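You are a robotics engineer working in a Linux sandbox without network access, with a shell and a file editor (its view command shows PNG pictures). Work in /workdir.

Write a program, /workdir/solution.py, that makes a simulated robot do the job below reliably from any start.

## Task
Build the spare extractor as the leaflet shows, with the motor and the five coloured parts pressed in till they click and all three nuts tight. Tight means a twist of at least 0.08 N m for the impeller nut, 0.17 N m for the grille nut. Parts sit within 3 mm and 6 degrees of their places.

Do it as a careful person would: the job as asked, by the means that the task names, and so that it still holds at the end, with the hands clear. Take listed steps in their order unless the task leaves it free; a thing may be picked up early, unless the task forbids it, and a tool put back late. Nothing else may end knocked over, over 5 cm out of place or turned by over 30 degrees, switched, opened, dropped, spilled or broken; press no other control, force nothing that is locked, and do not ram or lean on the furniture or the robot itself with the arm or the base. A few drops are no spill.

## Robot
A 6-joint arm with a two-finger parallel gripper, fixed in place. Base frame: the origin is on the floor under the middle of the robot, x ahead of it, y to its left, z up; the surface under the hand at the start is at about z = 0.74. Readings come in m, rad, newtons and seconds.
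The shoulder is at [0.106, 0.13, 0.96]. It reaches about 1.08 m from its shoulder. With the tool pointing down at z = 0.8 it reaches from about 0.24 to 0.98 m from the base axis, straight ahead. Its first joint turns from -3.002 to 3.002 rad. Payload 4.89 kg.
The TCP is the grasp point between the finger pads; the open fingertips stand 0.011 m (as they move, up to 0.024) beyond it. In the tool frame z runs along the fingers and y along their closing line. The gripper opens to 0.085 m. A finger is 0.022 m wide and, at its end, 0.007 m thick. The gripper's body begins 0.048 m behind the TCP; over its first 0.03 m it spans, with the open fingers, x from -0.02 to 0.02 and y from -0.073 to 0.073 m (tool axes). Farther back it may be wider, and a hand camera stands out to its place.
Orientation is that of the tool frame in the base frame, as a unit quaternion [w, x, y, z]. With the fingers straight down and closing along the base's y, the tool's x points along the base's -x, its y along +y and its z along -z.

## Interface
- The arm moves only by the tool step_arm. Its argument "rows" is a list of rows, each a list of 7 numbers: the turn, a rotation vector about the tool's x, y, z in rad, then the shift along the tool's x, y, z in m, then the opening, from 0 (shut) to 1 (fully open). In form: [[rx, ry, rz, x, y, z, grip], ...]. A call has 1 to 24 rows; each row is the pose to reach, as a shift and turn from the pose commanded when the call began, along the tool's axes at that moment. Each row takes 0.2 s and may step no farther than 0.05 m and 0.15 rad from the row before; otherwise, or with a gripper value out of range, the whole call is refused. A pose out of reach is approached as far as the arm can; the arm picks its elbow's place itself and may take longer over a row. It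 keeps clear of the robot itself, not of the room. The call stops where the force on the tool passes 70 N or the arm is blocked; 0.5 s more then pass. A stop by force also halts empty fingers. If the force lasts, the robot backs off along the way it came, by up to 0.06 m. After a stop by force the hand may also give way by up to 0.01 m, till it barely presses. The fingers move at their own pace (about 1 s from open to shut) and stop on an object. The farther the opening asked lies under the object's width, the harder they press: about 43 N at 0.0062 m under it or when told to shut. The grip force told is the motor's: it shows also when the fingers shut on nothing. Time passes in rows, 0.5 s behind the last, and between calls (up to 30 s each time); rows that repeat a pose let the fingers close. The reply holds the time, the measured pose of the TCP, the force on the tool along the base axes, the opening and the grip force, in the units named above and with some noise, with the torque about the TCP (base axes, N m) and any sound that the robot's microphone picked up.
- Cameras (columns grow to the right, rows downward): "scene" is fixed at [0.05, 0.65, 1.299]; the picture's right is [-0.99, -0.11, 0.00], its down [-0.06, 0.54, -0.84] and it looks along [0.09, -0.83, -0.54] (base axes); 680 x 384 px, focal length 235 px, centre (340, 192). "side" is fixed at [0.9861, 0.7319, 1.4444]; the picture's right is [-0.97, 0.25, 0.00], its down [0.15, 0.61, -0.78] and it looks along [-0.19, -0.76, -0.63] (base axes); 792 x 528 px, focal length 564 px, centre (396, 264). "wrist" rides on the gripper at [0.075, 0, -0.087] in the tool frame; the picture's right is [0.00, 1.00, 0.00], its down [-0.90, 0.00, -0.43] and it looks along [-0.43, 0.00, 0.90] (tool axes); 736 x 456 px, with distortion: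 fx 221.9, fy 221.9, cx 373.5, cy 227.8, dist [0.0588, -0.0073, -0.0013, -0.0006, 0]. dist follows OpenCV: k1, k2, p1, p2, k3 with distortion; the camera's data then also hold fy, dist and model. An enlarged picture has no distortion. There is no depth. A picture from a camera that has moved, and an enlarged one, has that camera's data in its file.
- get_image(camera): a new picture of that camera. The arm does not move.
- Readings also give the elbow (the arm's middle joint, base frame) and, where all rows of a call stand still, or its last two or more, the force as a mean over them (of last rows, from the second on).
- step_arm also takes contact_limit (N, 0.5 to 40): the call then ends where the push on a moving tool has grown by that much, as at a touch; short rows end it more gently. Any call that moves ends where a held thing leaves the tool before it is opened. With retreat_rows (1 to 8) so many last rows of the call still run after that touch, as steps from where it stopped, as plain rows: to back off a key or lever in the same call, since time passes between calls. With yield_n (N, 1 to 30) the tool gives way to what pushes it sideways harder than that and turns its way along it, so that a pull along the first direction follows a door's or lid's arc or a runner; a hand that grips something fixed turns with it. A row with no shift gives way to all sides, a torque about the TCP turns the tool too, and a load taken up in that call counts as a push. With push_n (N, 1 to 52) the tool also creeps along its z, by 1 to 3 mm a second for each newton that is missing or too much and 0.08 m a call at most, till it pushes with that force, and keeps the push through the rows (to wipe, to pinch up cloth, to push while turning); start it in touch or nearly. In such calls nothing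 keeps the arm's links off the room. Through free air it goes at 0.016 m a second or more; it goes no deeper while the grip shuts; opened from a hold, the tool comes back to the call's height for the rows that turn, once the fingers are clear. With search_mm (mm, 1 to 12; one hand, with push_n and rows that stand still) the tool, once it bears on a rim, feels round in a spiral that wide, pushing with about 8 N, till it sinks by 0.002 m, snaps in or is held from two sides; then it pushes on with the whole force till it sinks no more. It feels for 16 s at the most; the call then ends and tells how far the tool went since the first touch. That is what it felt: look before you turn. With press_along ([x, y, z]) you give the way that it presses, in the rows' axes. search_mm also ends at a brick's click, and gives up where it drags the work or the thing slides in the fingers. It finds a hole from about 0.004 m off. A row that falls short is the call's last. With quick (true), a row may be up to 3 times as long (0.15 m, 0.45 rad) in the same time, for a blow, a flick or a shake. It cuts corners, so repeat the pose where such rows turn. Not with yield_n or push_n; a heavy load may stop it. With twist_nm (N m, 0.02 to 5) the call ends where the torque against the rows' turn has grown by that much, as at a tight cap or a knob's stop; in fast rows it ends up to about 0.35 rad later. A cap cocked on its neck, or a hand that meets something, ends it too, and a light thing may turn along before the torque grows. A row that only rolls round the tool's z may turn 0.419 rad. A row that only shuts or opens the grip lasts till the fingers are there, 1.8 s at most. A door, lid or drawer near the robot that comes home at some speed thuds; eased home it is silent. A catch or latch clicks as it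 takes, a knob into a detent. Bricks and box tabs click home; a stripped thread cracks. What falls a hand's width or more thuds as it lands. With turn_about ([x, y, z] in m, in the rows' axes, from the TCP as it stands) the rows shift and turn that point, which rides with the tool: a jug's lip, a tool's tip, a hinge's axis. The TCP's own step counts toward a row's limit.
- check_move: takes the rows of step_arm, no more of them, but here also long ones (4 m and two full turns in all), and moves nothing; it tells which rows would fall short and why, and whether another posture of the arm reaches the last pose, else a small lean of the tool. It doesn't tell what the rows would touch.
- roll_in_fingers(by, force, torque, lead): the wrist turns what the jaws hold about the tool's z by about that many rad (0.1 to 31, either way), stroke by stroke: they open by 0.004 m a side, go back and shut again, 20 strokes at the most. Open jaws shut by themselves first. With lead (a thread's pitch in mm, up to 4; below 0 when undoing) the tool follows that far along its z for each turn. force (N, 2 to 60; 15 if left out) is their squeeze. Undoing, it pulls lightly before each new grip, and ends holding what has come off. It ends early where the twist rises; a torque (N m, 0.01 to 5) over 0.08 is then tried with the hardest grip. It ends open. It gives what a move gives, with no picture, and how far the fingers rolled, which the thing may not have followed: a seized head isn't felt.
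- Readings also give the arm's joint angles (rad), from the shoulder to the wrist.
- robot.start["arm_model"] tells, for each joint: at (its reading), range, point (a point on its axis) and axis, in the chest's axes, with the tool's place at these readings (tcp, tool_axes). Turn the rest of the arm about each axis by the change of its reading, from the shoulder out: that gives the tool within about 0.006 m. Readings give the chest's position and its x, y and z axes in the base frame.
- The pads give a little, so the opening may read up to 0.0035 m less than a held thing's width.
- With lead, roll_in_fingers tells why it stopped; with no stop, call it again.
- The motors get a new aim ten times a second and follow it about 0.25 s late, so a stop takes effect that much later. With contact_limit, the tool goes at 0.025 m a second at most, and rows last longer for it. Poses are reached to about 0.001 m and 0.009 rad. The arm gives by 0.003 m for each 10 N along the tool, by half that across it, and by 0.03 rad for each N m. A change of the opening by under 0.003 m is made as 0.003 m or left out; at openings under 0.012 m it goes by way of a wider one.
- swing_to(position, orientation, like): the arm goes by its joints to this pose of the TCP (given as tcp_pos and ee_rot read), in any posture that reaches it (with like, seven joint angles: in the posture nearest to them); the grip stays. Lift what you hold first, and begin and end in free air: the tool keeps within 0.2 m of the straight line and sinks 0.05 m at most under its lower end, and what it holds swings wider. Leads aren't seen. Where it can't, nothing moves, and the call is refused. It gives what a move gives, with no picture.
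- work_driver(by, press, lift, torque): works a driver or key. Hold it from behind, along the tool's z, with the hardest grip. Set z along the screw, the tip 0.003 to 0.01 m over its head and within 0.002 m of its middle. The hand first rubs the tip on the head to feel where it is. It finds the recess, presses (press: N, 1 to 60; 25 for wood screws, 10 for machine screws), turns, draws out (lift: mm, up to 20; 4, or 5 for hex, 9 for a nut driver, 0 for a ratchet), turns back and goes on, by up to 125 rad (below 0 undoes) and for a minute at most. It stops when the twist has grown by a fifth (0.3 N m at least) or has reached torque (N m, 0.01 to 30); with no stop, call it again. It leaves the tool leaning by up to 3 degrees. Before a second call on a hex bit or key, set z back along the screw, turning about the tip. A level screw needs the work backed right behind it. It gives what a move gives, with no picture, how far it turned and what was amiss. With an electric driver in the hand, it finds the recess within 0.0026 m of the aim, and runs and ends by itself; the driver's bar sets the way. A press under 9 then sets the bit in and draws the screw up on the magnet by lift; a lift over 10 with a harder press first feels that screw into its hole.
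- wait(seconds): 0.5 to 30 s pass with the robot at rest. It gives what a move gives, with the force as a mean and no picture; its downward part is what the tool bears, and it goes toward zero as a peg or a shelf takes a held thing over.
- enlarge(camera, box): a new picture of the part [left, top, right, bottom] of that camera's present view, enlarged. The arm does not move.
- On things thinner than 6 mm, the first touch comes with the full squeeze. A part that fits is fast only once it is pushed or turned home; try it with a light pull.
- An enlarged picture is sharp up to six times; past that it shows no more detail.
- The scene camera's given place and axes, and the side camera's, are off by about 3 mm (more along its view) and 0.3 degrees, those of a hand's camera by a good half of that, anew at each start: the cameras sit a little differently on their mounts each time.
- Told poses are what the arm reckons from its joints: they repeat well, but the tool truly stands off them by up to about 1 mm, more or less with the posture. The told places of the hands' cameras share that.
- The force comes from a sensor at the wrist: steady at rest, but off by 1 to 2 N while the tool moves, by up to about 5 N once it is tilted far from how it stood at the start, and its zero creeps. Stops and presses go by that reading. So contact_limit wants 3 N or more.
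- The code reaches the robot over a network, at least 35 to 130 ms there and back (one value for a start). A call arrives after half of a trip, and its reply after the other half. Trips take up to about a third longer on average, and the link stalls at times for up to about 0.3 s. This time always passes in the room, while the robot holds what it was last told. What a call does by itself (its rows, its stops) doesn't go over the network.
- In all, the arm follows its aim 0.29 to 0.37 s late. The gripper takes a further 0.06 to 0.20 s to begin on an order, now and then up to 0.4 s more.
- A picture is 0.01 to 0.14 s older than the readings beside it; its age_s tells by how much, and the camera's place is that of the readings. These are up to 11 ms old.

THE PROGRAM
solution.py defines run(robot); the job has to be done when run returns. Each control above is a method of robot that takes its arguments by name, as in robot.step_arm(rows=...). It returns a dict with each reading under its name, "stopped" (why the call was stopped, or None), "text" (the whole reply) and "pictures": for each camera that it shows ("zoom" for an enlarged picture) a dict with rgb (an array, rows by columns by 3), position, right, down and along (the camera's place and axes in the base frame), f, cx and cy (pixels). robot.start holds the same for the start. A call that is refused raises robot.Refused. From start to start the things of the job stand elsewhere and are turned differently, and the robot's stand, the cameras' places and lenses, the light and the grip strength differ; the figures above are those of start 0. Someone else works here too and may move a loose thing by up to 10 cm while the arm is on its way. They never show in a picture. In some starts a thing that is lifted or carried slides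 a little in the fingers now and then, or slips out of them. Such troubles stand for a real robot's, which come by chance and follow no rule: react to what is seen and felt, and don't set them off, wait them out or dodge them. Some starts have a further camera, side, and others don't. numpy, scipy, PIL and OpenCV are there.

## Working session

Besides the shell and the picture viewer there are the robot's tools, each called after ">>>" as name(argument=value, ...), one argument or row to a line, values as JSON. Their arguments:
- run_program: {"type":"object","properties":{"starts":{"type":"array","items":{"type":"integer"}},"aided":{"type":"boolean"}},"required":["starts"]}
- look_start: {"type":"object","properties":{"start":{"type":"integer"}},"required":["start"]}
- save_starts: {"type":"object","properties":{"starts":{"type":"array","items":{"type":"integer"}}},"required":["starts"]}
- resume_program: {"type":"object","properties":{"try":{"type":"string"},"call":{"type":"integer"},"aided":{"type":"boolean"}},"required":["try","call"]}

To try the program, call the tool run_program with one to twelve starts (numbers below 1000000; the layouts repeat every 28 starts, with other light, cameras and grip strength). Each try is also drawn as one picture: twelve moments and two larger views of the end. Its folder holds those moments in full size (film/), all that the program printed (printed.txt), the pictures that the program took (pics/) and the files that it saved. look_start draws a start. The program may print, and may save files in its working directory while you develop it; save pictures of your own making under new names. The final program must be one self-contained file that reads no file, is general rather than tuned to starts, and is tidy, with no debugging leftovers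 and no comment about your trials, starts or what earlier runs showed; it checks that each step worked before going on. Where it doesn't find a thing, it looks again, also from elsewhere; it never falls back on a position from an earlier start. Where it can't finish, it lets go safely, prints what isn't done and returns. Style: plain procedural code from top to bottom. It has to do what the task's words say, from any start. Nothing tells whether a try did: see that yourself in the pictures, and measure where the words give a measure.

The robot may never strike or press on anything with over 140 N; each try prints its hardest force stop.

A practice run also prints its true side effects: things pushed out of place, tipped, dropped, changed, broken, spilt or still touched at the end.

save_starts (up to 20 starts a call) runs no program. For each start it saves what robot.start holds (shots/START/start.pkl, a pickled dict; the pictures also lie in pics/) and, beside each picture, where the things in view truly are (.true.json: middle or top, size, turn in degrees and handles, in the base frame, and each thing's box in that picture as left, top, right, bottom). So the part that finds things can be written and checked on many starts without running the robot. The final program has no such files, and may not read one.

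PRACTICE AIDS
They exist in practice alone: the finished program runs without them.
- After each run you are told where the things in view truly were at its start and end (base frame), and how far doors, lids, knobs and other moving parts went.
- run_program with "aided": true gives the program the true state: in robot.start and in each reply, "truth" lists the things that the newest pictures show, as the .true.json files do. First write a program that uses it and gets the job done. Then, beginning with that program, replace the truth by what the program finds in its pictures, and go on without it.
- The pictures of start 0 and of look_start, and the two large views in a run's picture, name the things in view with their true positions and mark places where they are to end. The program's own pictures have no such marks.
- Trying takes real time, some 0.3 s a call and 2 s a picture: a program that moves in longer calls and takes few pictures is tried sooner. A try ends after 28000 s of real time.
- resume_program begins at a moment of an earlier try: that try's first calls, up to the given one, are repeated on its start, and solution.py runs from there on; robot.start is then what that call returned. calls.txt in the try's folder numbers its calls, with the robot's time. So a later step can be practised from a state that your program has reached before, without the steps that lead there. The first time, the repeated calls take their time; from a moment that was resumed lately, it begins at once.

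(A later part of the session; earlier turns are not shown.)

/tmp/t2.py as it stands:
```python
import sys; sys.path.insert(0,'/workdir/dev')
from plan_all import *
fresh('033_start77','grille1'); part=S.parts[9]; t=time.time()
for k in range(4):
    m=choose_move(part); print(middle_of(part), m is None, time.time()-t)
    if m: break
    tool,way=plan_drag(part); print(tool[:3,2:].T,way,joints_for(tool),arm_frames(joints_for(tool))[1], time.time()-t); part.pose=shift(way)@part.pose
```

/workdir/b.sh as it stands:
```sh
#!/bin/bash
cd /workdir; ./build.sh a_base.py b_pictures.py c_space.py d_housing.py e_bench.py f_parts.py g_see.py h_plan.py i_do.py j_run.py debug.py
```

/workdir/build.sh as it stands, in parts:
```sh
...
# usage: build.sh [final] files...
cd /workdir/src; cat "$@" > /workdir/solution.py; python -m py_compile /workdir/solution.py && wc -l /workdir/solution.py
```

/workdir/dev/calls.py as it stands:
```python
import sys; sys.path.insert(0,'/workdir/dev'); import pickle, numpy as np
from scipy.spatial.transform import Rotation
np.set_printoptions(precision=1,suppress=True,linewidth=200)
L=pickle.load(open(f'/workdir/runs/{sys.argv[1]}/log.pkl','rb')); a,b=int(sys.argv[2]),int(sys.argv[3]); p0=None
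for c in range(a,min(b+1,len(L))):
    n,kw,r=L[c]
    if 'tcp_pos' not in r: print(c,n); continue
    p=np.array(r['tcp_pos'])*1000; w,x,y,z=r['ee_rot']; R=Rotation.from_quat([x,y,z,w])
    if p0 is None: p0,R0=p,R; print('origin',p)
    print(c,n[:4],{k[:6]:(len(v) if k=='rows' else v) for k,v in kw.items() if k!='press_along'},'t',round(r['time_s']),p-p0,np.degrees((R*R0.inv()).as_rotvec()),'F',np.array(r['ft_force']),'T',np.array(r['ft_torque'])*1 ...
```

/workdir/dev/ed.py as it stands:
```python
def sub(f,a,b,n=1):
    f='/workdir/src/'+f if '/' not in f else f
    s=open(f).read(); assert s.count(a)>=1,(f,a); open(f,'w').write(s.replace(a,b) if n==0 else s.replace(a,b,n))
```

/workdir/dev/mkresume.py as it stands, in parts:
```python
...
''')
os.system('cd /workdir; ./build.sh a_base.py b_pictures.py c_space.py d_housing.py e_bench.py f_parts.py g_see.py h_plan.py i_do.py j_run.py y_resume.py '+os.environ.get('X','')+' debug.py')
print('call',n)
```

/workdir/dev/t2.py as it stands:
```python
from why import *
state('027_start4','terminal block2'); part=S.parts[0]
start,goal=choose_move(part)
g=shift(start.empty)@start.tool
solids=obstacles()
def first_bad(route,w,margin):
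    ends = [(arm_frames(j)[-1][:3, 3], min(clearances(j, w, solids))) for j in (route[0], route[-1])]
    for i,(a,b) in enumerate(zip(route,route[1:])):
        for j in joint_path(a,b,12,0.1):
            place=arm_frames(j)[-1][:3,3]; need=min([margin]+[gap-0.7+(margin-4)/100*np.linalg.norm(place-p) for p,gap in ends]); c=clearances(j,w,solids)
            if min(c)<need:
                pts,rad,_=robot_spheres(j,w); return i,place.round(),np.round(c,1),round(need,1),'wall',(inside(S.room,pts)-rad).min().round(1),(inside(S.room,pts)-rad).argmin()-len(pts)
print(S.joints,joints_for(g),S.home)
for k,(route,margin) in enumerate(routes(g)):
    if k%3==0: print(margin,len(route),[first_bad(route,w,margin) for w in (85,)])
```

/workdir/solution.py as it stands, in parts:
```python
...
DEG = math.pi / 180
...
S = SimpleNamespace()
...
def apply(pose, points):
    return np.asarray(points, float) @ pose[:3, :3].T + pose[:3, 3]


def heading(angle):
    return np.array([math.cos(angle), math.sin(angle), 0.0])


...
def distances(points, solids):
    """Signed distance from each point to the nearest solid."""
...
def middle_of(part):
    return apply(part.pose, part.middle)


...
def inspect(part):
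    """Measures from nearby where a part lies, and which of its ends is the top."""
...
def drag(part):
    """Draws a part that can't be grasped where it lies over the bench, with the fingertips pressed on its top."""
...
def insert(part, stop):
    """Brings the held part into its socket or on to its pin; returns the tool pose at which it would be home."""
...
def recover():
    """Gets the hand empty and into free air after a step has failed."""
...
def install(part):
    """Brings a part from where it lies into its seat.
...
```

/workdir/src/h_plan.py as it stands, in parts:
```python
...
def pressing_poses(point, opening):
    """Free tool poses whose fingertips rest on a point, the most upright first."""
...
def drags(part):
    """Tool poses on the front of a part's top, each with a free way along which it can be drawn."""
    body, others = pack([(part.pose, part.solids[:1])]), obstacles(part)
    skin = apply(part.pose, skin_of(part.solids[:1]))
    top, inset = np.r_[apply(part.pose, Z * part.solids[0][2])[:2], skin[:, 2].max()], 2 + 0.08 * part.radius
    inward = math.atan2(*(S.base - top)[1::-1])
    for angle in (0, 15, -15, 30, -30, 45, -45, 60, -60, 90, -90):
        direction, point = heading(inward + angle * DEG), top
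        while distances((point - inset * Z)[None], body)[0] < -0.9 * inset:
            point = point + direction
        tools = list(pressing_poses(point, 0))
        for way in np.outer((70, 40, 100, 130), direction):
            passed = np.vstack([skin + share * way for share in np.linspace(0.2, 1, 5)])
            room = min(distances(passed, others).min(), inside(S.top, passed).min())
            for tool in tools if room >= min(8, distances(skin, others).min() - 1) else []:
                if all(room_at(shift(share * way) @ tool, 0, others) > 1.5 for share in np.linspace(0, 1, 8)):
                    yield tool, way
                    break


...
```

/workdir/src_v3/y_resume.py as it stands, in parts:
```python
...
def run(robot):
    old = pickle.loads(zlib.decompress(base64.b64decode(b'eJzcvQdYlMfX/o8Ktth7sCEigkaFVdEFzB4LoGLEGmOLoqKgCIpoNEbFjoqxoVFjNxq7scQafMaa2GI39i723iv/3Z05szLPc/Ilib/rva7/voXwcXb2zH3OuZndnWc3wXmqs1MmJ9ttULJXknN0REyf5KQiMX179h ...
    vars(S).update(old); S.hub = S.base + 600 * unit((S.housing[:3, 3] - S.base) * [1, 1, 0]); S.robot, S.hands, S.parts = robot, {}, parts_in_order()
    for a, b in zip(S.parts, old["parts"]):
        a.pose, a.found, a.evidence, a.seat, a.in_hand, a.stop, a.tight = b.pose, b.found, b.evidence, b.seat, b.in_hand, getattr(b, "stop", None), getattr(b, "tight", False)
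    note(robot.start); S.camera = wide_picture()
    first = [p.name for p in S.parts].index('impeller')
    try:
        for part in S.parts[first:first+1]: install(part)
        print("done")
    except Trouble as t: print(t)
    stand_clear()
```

>>> resume_program(
  try="032_start77",
  call=651,
  aided=true,
)

```text
start 77: the program ran to its end; ended at 1958 s after 166 calls; force stops 0; side effects: none; picture: runs/034_start77/film.png
truly, at the start (base frame, m): inlet ring middle [0.587, -0.465, 0.754], turned 129.0 degrees; fan impeller middle [0.718, -0.335, 0.752], turned 13.0 degrees; fan grille middle [1.12, -0.06, 0.766], turned -83.0 degrees; timer module middle [0.548, -0.262, 0.751], turned -75.0 degrees; humidity sensor middle [0.504, -0.378, 0.749], turned 79.0 degrees; terminal block middle [0.788, -0.394, 0.748], turned 41.0 degrees; motor capacitor middle [1.036, 0.258, 0.75], turned 29.0 degrees; pilot lamp middle [0.835, -0.005, 0.747], turned 153.0 degrees; fan motor middle [0.656, -0.148, 0.76], turned 25.0 degrees; impeller nut middle [0.574, -0.171, 0.746], turned 48.0 degrees; grille nut middle [0.716, -0.205, 0.747], turned 146.0 degrees; grille nut middle [0.972, 0.063, 0.747], turned -74.0 degrees
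truly, at the end (base frame, m): inlet ring middle [0.87, -0.163, 0.813], turned 166.0 degrees; fan impeller middle [0.871, -0.163, 0.819], turned 17.0 degrees; fan grille middle [0.87, -0.162, 0.825], turned 45.0 degrees; timer module middle [0.867, -0.067, 0.813], turned -135.0 degrees; humidity sensor middle [0.772, -0.161, 0.813], turned 45.0 degrees; terminal block middle [0.966, -0.169, 0.812], turned -135.0 degrees; pilot lamp middle [0.817, -0.11, 0.813], turned 130.0 degrees; fan motor middle [0.87, -0.163, 0.8], turned 121.0 degrees; impeller nut middle [0.87, -0.163, 0.838], turned 56.0 degrees; grille nut middle [0.816, -0.217, 0.839], turned 78.0 degrees; grille nut middle [0.923, -0.109, 0.839], turned -85.0 degrees; extractor fan leaflet middle [0.992, -0.466, 0.873], turned -149.0 degrees
done
calls 167 pictures 26 robot time 1957.7 cpu 6
```

```bash
cd /workdir; cut -c1-170 runs/034_start77/trace.txt | head -40; python dev/mkresume.py 032_start78 | cut -c1-300; sed -n 1,60p dev/rp.py
```

```text
4 identify grille q 0.88 sup 0.89 like 0.98 out 0.00 seen 0.94 up 1.00 grain 0.94 err [ 0.42 -0.46 -1.22] 0.45
7 drag grille [-65.83  23.8    0.  ] -0.23
8 push 10 [229.06  98.24  -0.72] [-2.2  0.7 11.3]
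9 push 10 [163.66 120.84  -0.92] [ 3.4 -0.6 10.4]
15 identify grille q 0.87 sup 0.88 like 0.99 out 0.00 seen 0.94 up 1.00 grain 0.94 err [ 0.76 -0.43 -1.22] 0.45
21 drag grille [-26.27  30.16   0.  ] -0.23
22 push 10 [190.26 166.24  -0.32] [-1.5 -0.2  9.7]
23 push 10 [164.96 195.14  -0.22] [ 1.9 -2.4  9.4]
30 identify grille q 0.89 sup 0.89 like 1.00 out 0.00 seen 1.00 up 1.00 grain 0.95 err [-0.01  0.25 -1.22] 0.45
30 move grille 0.00 -0.79 48 62 None [ 0.  0. 32.] [ 0.  0. 24.]
32 hover grille q 0.89 sup 0.93 like 0.96 out 0.00 seen 0.62 up 1.00 grain 0.80 err [ 0.2   0.25 -1.45] [-0.21  0.    0.  ]
36 grip grille 47.70 48 [ 1.3  0.  -0.3]
40 inhand grille q 0.86 sup 0.91 like 0.94 out 0.00 seen 0.64 up 1.00 grain 0.67 err [-1.28  0.64 -0.93] [0.67 0.14 0.  ] 53 54 49 firm
46 setdown grille 0.41
51 identify second grille nut q 0.63 sup 0.99 like 0.75 out 0.22 seen 1.00 up 1.00 grain 0.25 err [-0.1   0.94 -0.72] 0.50
52 identify grille q 0.87 sup 0.87 like 1.00 out 0.00 seen 0.91 up 1.00 grain 1.03 err [-0.26 -0.14 -1.22] 0.45
52 move grille 0.00 -1.00 48 62 (0, 0, 0) [ 0.  0. 32.] [ 0.  0. 24.]
56 hover grille q 0.88 sup 0.88 like 1.00 out 0.00 seen 0.85 up 1.00 grain 0.74 err [ 0.14 -0.21 -1.51] [-0.4   0.07  0.  ]
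60 grip grille 47.70 48 [ 0.9 -0.4 -0.3]
63 inhand grille q 0.55 sup 0.72 like 0.77 out 0.00 seen 0.75 up 1.00 grain 0.63 err [ 0.68 -0.15 -0.47] [-0.05 -0.43 -0.25] 146 82 79 firm
66 inhand grille q 0.55 sup 0.72 like 0.76 out 0.00 seen 0.75 up 1.00 grain 0.63 err [-0.21  0.1  -0.84] [-0.23 -0.14 -0.17] 137 79 76 firm
70 touch grille 0.02
70 insert grille 0 0 0.02 [0.23 0.56] [ 0.  -1.3 -0.7]
75 top grille -0.10 False
76 pressed grille -0.10 False
79 identify first grille nut q 0.98 sup 0.98 like 1.00 out 0.00 seen 1.00 up 1.00 grain 0.15 err [-0.88 -0.11 -0.72] 0.50
79 move first grille nut 0.00 -1.00 24 38 (-76.0, 0, 33) [ 0.  0. 32.] [ 0.  0. 24.]
84 hover first grille nut q 0.92 sup 0.99 like 1.00 out 0.09 seen 1.00 up 1.00 grain 0.12 err [-0.72  0.05 -0.79] [-0.16 -0.17  0.  ]
88 grip first grille nut 23.30 24 [ 0.7 -0.4 -0.6]
91 inhand first grille nut q 0.93 sup 0.93 like 1.00 out 0.00 seen 1.00 up 1.00 grain 0.10 err [-0.84 -0.28 -0.26] [ 0.07  0.41 -0.04] 26 17 11 firm
94 inhand first grille nut q 0.83 sup 0.91 like 1.00 out 0.12 seen 1.00 up 1.00 grain 0.10 err [-0.97 -0.48 -0.2 ] [-0.26 -0.33 -0.04] 32 30 25 firm
98 touch first grille nut 4.88
98 insert first grille nut 0 0 4.88 [0.32 0.08] [ 0.7 -0.7 -0.8]
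99 roll first grille nut 18.50 2.52 [-0.5  -0.2   2.98] None
105 roll first grille nut 18.50 0.30 [0.1  0.   0.58] None
111 STOPPED the twist at the wrist rose to the torque asked for
111 roll first grille nut 0.49 0.30 [0.2  0.1  0.38] the twist at the wrist rose to the torque asked for
113 STOPPED the twist at the wrist rose to the torque asked for
113 roll first grille nut 0.00 0.30 [ 0.2  -0.1   0.48] the twist at the wrist rose to the torque asked for
118 top first grille nut -0.06 False
{'terminal block0': 56, 'terminal block1': 69, 'terminal block2': 98, 'terminal block3': 119, 'humidity sensor0': 157, 'humidity sensor1': 183, 'humidity sensor2': 207, 'humidity sensor3': 224, 'timer0': 268, 'timer1': 292, 'timer2': 313, 'pilot lamp0': 353, 'pilot lamp1': 375, 'pilot lamp2': 397, '
import pickle,cv2,glob,numpy as np,os,sys
SRC='a_base b_pictures c_space d_housing e_bench f_parts g_see h_plan i_do j_run'.split()
def load(g,skip=()):
    g.setdefault('TRACE',lambda *a:None)
    for f in SRC:
        p=f'/workdir/src/{f}.py'
        if os.path.exists(p) and f not in skip: exec(compile(open(p).read(),p,'exec'),g)
def log(run):
    L=pickle.load(open(f'/workdir/runs/{run}/log.pkl','rb'))
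    F=sorted(glob.glob(f'/workdir/runs/{run}/pics/*.png'),key=lambda f:int(os.path.basename(f).split('_')[0]))
    by={}
    for f in F:
        n,k=os.path.basename(f)[:-4].split('_'); by.setdefault(k,[]).append(f)
    for name,kw,r in L:
        for k,c in (r.get('pictures') or {}).items(): c['file']=by[k].pop(0)
    return L
def rgb(c):
    return dict(c,rgb=cv2.imread(c['file'])[...,::-1].copy())
def pictures(g,run):
    """all hand pictures of a run, as the program's picture objects"""
    S=g['S']; L=log(run); out=[]
    for i,(name,kw,r) in enumerate(L):
        g['note'](r)
        for k,c in (r.get('pictures') or {}).items():
            if k in('wrist','zoom'):
                p=g['picture_from'](rgb(c)); p.kind=k; p.call=i; p.truth=r.get('truth'); p.file=c['file']; out.append(p)
    return out
def init(g,run=None):
    S=g['S']; S.base=np.array([60,0,960.]); S.hands={}; S.lens=np.eye(4); S.bench=740.; S.clicked=False; S.held=None; S.room=None; S.parts=[]; S.shunned=[]; S.fixtures=[]; S.opening=85.; S.home=np.array([580.,-42,1115])
    if run: S.housing,S.lens=pickle.load(open(f'/workdir/runs/{run}/housing.pkl','rb')); S.bench=S.housing[2,3]-59.0
class Replay:
    replay=True
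    class Refused(Exception): pass
    def __init__(s,run): s.L=log(run); s.i=0; s.start=s._r(s.L[0][2])
    def _r(s,r):
        r=dict(r)
        if r.get('pictures'): r['pictures']={k:rgb(c) for k,c in r['pictures'].items()}
        return r
    def __getattr__(s,name):
        def call(**kw):
            s.i+=1
            if s.i>=len(s.L) or s.L[s.i][0]!=name: raise SystemExit(f'replay diverges at {s.i}: {name}')
            return s._r(s.L[s.i][2])
        return call
def crop(g,pic,part,pose,size=240,text=''):
    pts,_=g['part_outline'](part,pic,pose); px=g['project'](pic,g['apply'](pose,pts)); c=g['project'](pic,g['apply'](pose,part.middle))
    h=max(14,1.7*part.radius/g['grain_of'](pic,pose[:3,3])); k=size/(2*h)
    M=np.array([[k,0,size/2-k*c[0]],[0,k,size/2-k*c[1]]]); im=cv2.warpAffine(pic.rgb,M,(size,size))[...,::-1].clip(0,255).astype(np.uint8).copy()
    for p in px@M[:,:2].T+M[:,2]: cv2.circle(im,(int(round(p[0])),int(round(p[1]))),1,(255,0,255),-1)
    cv2.putText(im,text,(2,12),0,.42,(0,255,255),1); return im
def sheet(ims,cols,out='/workdir/dev/a.png'):
    ims=list(ims); ims+=[ims[0]*0]*(-len(ims)%cols)
    cv2.imwrite(out,np.vstack([np.hstack(ims[i:i+cols]) for i in range(0,len(ims),cols)]))
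def state(g,run,name):
    n,b=pickle.load(open(f'/workdir/runs/{run}/states.pkl','rb'))[name]; init(g); vars(g['S']).update(pickle.loads(b)); S=g["S"]; S.hub = S.base + 600 * g["unit"]((S.housing[:3, 3] - S.base) * [1, 1, 0]); return n
def pic_at(g,run,call,L=None):
    L=L or log(run); S=g['S']
    for name,kw,r in L[:call+1]: g['note'](r)
    k,c=list(L[call][2]['pictures'].items())[0]; p=g['picture_from'](rgb(c)); p.truth=L[call][2].get('truth'); p.call=call; return p
```

```bash
cd /workdir; python dev/mkresume.py 032_start78 'humidity sensor0' 1; python - <<'E'
s=open('/workdir/solution.py').read()
a="        for part in S.parts[first:first+1]: install(part)\n"
assert a in s
s=s.replace(a,'''        for i in (1,3,4,5,7,8,10):
            part=S.parts[i]
            try:
                recover(); inspect(part); p0=part.pose.copy(); drag(part); p1=middle_of(part); inspect(part); print(part.name,'up',p0[2,2].round(1),part.pose[2,2].round(1),'moved',middle_of(part)-apply(p0,part.middle),'miss',middle_of(part)-p1)
            except Trouble as t: print(t)
''')
open('/workdir/solution.py','w').write(s)
E
```

```text
1914 /workdir/solution.py
call 157
```

>>> resume_program(
  try="032_start78",
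  call=157,
  aided=true,
)

```text
start 78: the program ran to its end; ended at 566 s after 138 calls; force stops 0; side effects: none; picture: runs/035_start78/film.png
truly, at the start (base frame, m): inlet ring middle [0.195, -0.828, 0.754], turned -167.0 degrees; fan impeller middle [0.339, -0.659, 0.752], turned 37.0 degrees; fan grille middle [0.847, -0.621, 0.766], turned -94.0 degrees; timer module middle [0.346, -0.417, 0.751], turned 160.0 degrees; humidity sensor middle [0.538, -0.524, 0.749], turned -158.0 degrees; terminal block middle [0.078, -0.542, 0.748], turned 156.0 degrees; motor capacitor middle [0.507, -0.742, 0.75], turned -13.0 degrees; pilot lamp middle [0.688, -0.626, 0.747], turned 152.0 degrees; fan motor middle [0.222, -0.492, 0.76], turned 165.0 degrees; impeller nut middle [0.122, -0.663, 0.746], turned -94.0 degrees; grille nut middle [0.39, -0.493, 0.747], turned 127.0 degrees; grille nut middle [0.731, -0.463, 0.747], turned 9.0 degrees
truly, at the end (base frame, m): inlet ring middle [0.195, -0.828, 0.754], turned -167.0 degrees; fan impeller middle [0.312, -0.595, 0.752], turned 36.0 degrees; fan grille middle [0.847, -0.621, 0.766], turned -94.0 degrees; timer module middle [0.346, -0.417, 0.751], turned 160.0 degrees; humidity sensor middle [0.535, -0.525, 0.749], turned -159.0 degrees; terminal block middle [0.564, -0.702, 0.813], turned 0.0 degrees; motor capacitor middle [0.499, -0.742, 0.75], turned 178.0 degrees; pilot lamp middle [0.698, -0.631, 0.747], turned -28.0 degrees; fan motor middle [0.209, -0.458, 0.76], turned 165.0 degrees; impeller nut middle [0.115, -0.594, 0.746], turned -94.0 degrees; grille nut middle [0.39, -0.493, 0.747], turned 127.0 degrees; grille nut middle [0.673, -0.423, 0.747], turned 9.0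 degrees
humidity sensor up 0.0 0.0 moved [-3.07 -1.44  0.  ] miss [ 42.72 -50.48   0.  ]
pilot lamp up 0.0 0.0 moved [10.49 -4.26  0.  ] miss [ 54.34 -50.75   0.  ]
capacitor up -0.0 -0.0 moved [-8.16 -0.72 -0.  ] miss [50.26 34.62 -0.  ]
motor up 0.0 -0.0 moved [-12.93  35.07  -0.  ] miss [-0.06  0.46 -0.  ]
impeller up 1.0 1.0 moved [-26.83  63.89   0.  ] miss [-0.47  1.32  0.  ]
impeller nut up 1.0 1.0 moved [-6.55 68.04  0.  ] miss [0.44 0.88 0.  ]
first grille nut up 1.0 1.0 moved [-57.78  39.58   0.  ] miss [-1.52  1.37  0.  ]
done
calls 139 pictures 37 robot time 566.4 cpu 13
```

```bash
cd /workdir; python - <<'E'
import sys; sys.path.insert(0,'dev')
from ed import sub
sub('h_plan.py','''    """Tool poses on the front of a part's top, each with a free way along which it can be drawn."""''','''    """Tool poses on the middle or the front of a part's top, each with a free way along which it can be drawn."""''')
sub('h_plan.py','''    inward = math.atan2(*(S.base - top)[1::-1])
    for angle in (0, 15, -15, 30, -30, 45, -45, 60, -60, 90, -90):
        direction, point = heading(inward + angle * DEG), top
        while distances((point - inset * Z)[None], body)[0] < -0.9 * inset:
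            point = point + direction
        tools = list(pressing_poses(point, 0))
''','''    inward, central = math.atan2(*(S.base - top)[1::-1]), list(pressing_poses(top, 0))
    for angle in sorted(range(-165, 181, 15), key=abs):
        direction, front = heading(inward + angle * DEG), top
        if part.round and abs(part.pose[2, 2]) < 0.5 and abs(direction @ part.pose[:3, 2]) < 0.98:
            continue
        while distances((front - inset * Z)[None], body)[0] < -0.9 * inset:
            front = front + direction
        tools = central + list(pressing_poses(front, 0))
''')
E
./b.sh; python /tmp/t2.py;  python dev/mkresume.py 032_start78 'humidity sensor0' 1; python - <<'E'
s=open('/workdir/solution.py').read()
a="        for part in S.parts[first:first+1]: install(part)\n"
assert a in s
s=s.replace(a,'''        for i in (1,2,3,4):
            part=S.parts[i]
            try:
                recover(); inspect(part); p0=part.pose.copy(); drag(part); p1=middle_of(part); inspect(part); print(part.name,'up',p0[2,2].round(1),part.pose[2,2].round(1),'moved',middle_of(part)-apply(p0,part.middle),'miss',middle_of(part)-p1)
            except Trouble as t: print(t)
''')
open('/workdir/solution.py','w').write(s)
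E
```

```text
1901 /workdir/solution.py
[1191.49  -96.3   767.22] True 0.14542388916015625
[[   0.57    0.     -0.82]
 [1098.51  -64.36  799.43]] [-65.84  23.79   0.  ] [-0.22  1.46  0.27  2.33  1.45  2.96] [ 849.71 -177.05  941.41] 0.6332919597625732
[1125.66  -72.51  767.22] True 0.8019161224365234
[[   0.39    0.11   -0.91]
 [1059.65    3.7   799.83]] [-26.3   30.14   0.  ] [-0.17  1.36  0.38  2.12  1.4   2.74] [ 850.12 -137.87  983.64] 1.048518180847168
[1099.36  -42.37  767.22] False 1.1655077934265137
1916 /workdir/solution.py
call 157
```

>>> resume_program(
  try="032_start78",
  call=157,
  aided=true,
)

```text
start 78: the program ran to its end; ended at 465 s after 85 calls; force stops 0; side effects: none; picture: runs/036_start78/film.png
truly, at the start (base frame, m): inlet ring middle [0.195, -0.828, 0.754], turned -167.0 degrees; fan impeller middle [0.339, -0.659, 0.752], turned 37.0 degrees; fan grille middle [0.847, -0.621, 0.766], turned -94.0 degrees; timer module middle [0.346, -0.417, 0.751], turned 160.0 degrees; humidity sensor middle [0.538, -0.524, 0.749], turned -158.0 degrees; terminal block middle [0.078, -0.542, 0.748], turned 156.0 degrees; motor capacitor middle [0.507, -0.742, 0.75], turned -13.0 degrees; pilot lamp middle [0.688, -0.626, 0.747], turned 152.0 degrees; fan motor middle [0.222, -0.492, 0.76], turned 165.0 degrees; impeller nut middle [0.122, -0.663, 0.746], turned -94.0 degrees; grille nut middle [0.39, -0.493, 0.747], turned 127.0 degrees; grille nut middle [0.731, -0.463, 0.747], turned 9.0 degrees
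truly, at the end (base frame, m): inlet ring middle [0.195, -0.828, 0.754], turned -167.0 degrees; fan impeller middle [0.339, -0.659, 0.752], turned 37.0 degrees; fan grille middle [0.847, -0.621, 0.766], turned -94.0 degrees; timer module middle [0.31, -0.411, 0.751], turned 160.0 degrees; humidity sensor middle [0.536, -0.524, 0.749], turned -159.0 degrees; terminal block middle [0.564, -0.702, 0.813], turned 0.0 degrees; motor capacitor middle [0.502, -0.764, 0.753], turned -95.0 degrees; pilot lamp middle [0.694, -0.62, 0.747], turned -21.0 degrees; fan motor middle [0.222, -0.492, 0.76], turned 165.0 degrees; impeller nut middle [0.122, -0.663, 0.746], turned -94.0 degrees; grille nut middle [0.39, -0.493, 0.747], turned 127.0 degrees; grille nut middle [0.731, -0.463, 0.747], turned 9.0 degrees; extractor fan leaflet middle [0.499, -0.923, 0.873], turned 170.0 degrees
humidity sensor up -0.0 0.0 moved [-2.34 -0.35 -0.  ] miss [ 42.83 -49.1   -0.  ]
timer up 0.0 -0.0 moved [-35.58   6.21  -0.  ] miss [ 2.41 -0.83 -0.  ]
pilot lamp up 0.0 0.0 moved [6.36 5.68 0.  ] miss [-27.19 -50.5    0.  ]
capacitor up -0.0 -1.0 moved [ -4.78 -21.38   3.71] miss [ 5.32 16.86  3.71]
done
calls 86 pictures 26 robot time 464.7 cpu 10
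```

```bash
cd /workdir; grep -E "drag|push|STOP|HEARD|TROUBLE" runs/036_start78/trace.txt | cut -c1-200; python dev/calls.py 036_start78 8 24 | cut -c1-220
```

```text
13 drag humidity sensor [-47.17  51.72   0.  ] -0.10
14 push 10 [ 30.34 121.7  -16.22] [-1.6  3.2 11.6]
15 push 10 [-14.36 170.9  -34.02] [ 5.  -4.5  9.7]
39 drag timer [-39.31   7.39   0.  ] 0.00
40 push 10 [-154.56  213.7   -13.42] [-0.7  2.8 11.1]
41 push 10 [-192.46  220.2   -13.62] [ 3.9 -1.4 10.7]
54 drag pilot lamp [34.94 60.66  0.  ] 0.23
55 push 10 [189.04   3.2  -22.02] [0.3 1.3 9.5]
56 push 10 [221.64  60.1  -35.32] [-4.9 -6.6 12.3]
77 drag capacitor [ -9.63 -38.82   0.  ] -0.17
78 push 10 [   7.64 -118.9   -14.72] [ 0.4  2.8 11.1]
79 push 10 [  -2.56 -157.7   -22.22] [ 0.8 -0.4 -0.3]
origin [ 529.7 -507.9  818.6]
8 step {'rows': 8} t 320 [0. 0. 0.] [0. 0. 0.] F [ 0.2  0.8 -0.7] T [-11.   4.   2.] w 0.0 
9 step {'rows': 7, 'contac': 6} t 322 [  1.2  -1.3 -23.4] [0. 0. 0.] F [ 0.7  0.4 -0.1] T [-6. 10.  3.] w 0.0 
10 step {'rows': 3} t 323 [  1.   -0.2 -24.7] [0. 0. 0.] F [0.6 0.1 0.3] T [-2.  8.  2.] w 0.0 
11 step {'rows': 3} t 325 [  0.3   0.1 -23.9] [0. 0. 0.] F [0.3 0.3 0. ] T [-5.  5.  3.] w 0.0 
12 step {'rows': 3} t 326 [  0.3   0.1 -23.9] [0. 0. 0.] F [0.3 0.3 0.1] T [-4.  4.  3.] w 0.0 
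13 step {'rows': 15, 'contac': 4} t 330 [  0.2  -0.9 -35.2] [0. 0. 0.] F [0.1 0.2 0.6] T [-5.  2.  3.] w 0.0 : the force on the tool
14 step {'rows': 6, 'push_n': 10} t 332 [  0.2  -0.9 -35.3] [-0.2 -0.2 -0.1] F [-1.6  3.2 11.6] T [-7.  6.  0.] w 0.0 
15 step {'rows': 12, 'push_n': 10} t 335 [-44.5  48.3 -53.1] [-0.5 -0.5  0.2] F [ 5.  -4.5  9.7] T [-17.   2.   6.] w 0.0 
16 step {'rows': 3} t 336 [-45.6  49.5 -53.4] [-0.2 -0.3  0.1] F [ 1.6 -2.6  4. ] T [-6.  7.  3.] w 0.0 
17 step {'rows': 3} t 337 [-45.6  49.5 -53.4] [-0.2 -0.3  0.1] F [ 1.5 -2.5  4.3] T [-7.  7.  4.] w 0.0 
18 step {'rows': 3} t 339 [-45.6  49.8 -53.3] [-0.  -0.2 -0.1] F [ 0.4 -2.   2.4] T [0. 9. 2.] w 0.0 
19 step {'rows': 5} t 340 [-44.8  48.4 -19. ] [-0.2 -0.6  0. ] F [ 0.1  0.7 -0.4] T [-10.   2.  -1.] w 0.0 
20 step {'rows': 24} t 347 [29.3 67.7  0.1] [ -4.7  -7.8 117.1] F [-0.1 -0.3  0.1] T [ 2. -2.  0.] w 85.3 
21 get_image
22 enlarge
23 step {'rows': 10} t 351 [47.2 46.5 -0.7] [ -2.9 -10.4 147.1] F [0.2 0.2 0.2] T [-6.  3.  2.] w 85.3 
24 get_image
```

```bash
cd /workdir; ./b.sh
```

```text
1901 /workdir/solution.py
```

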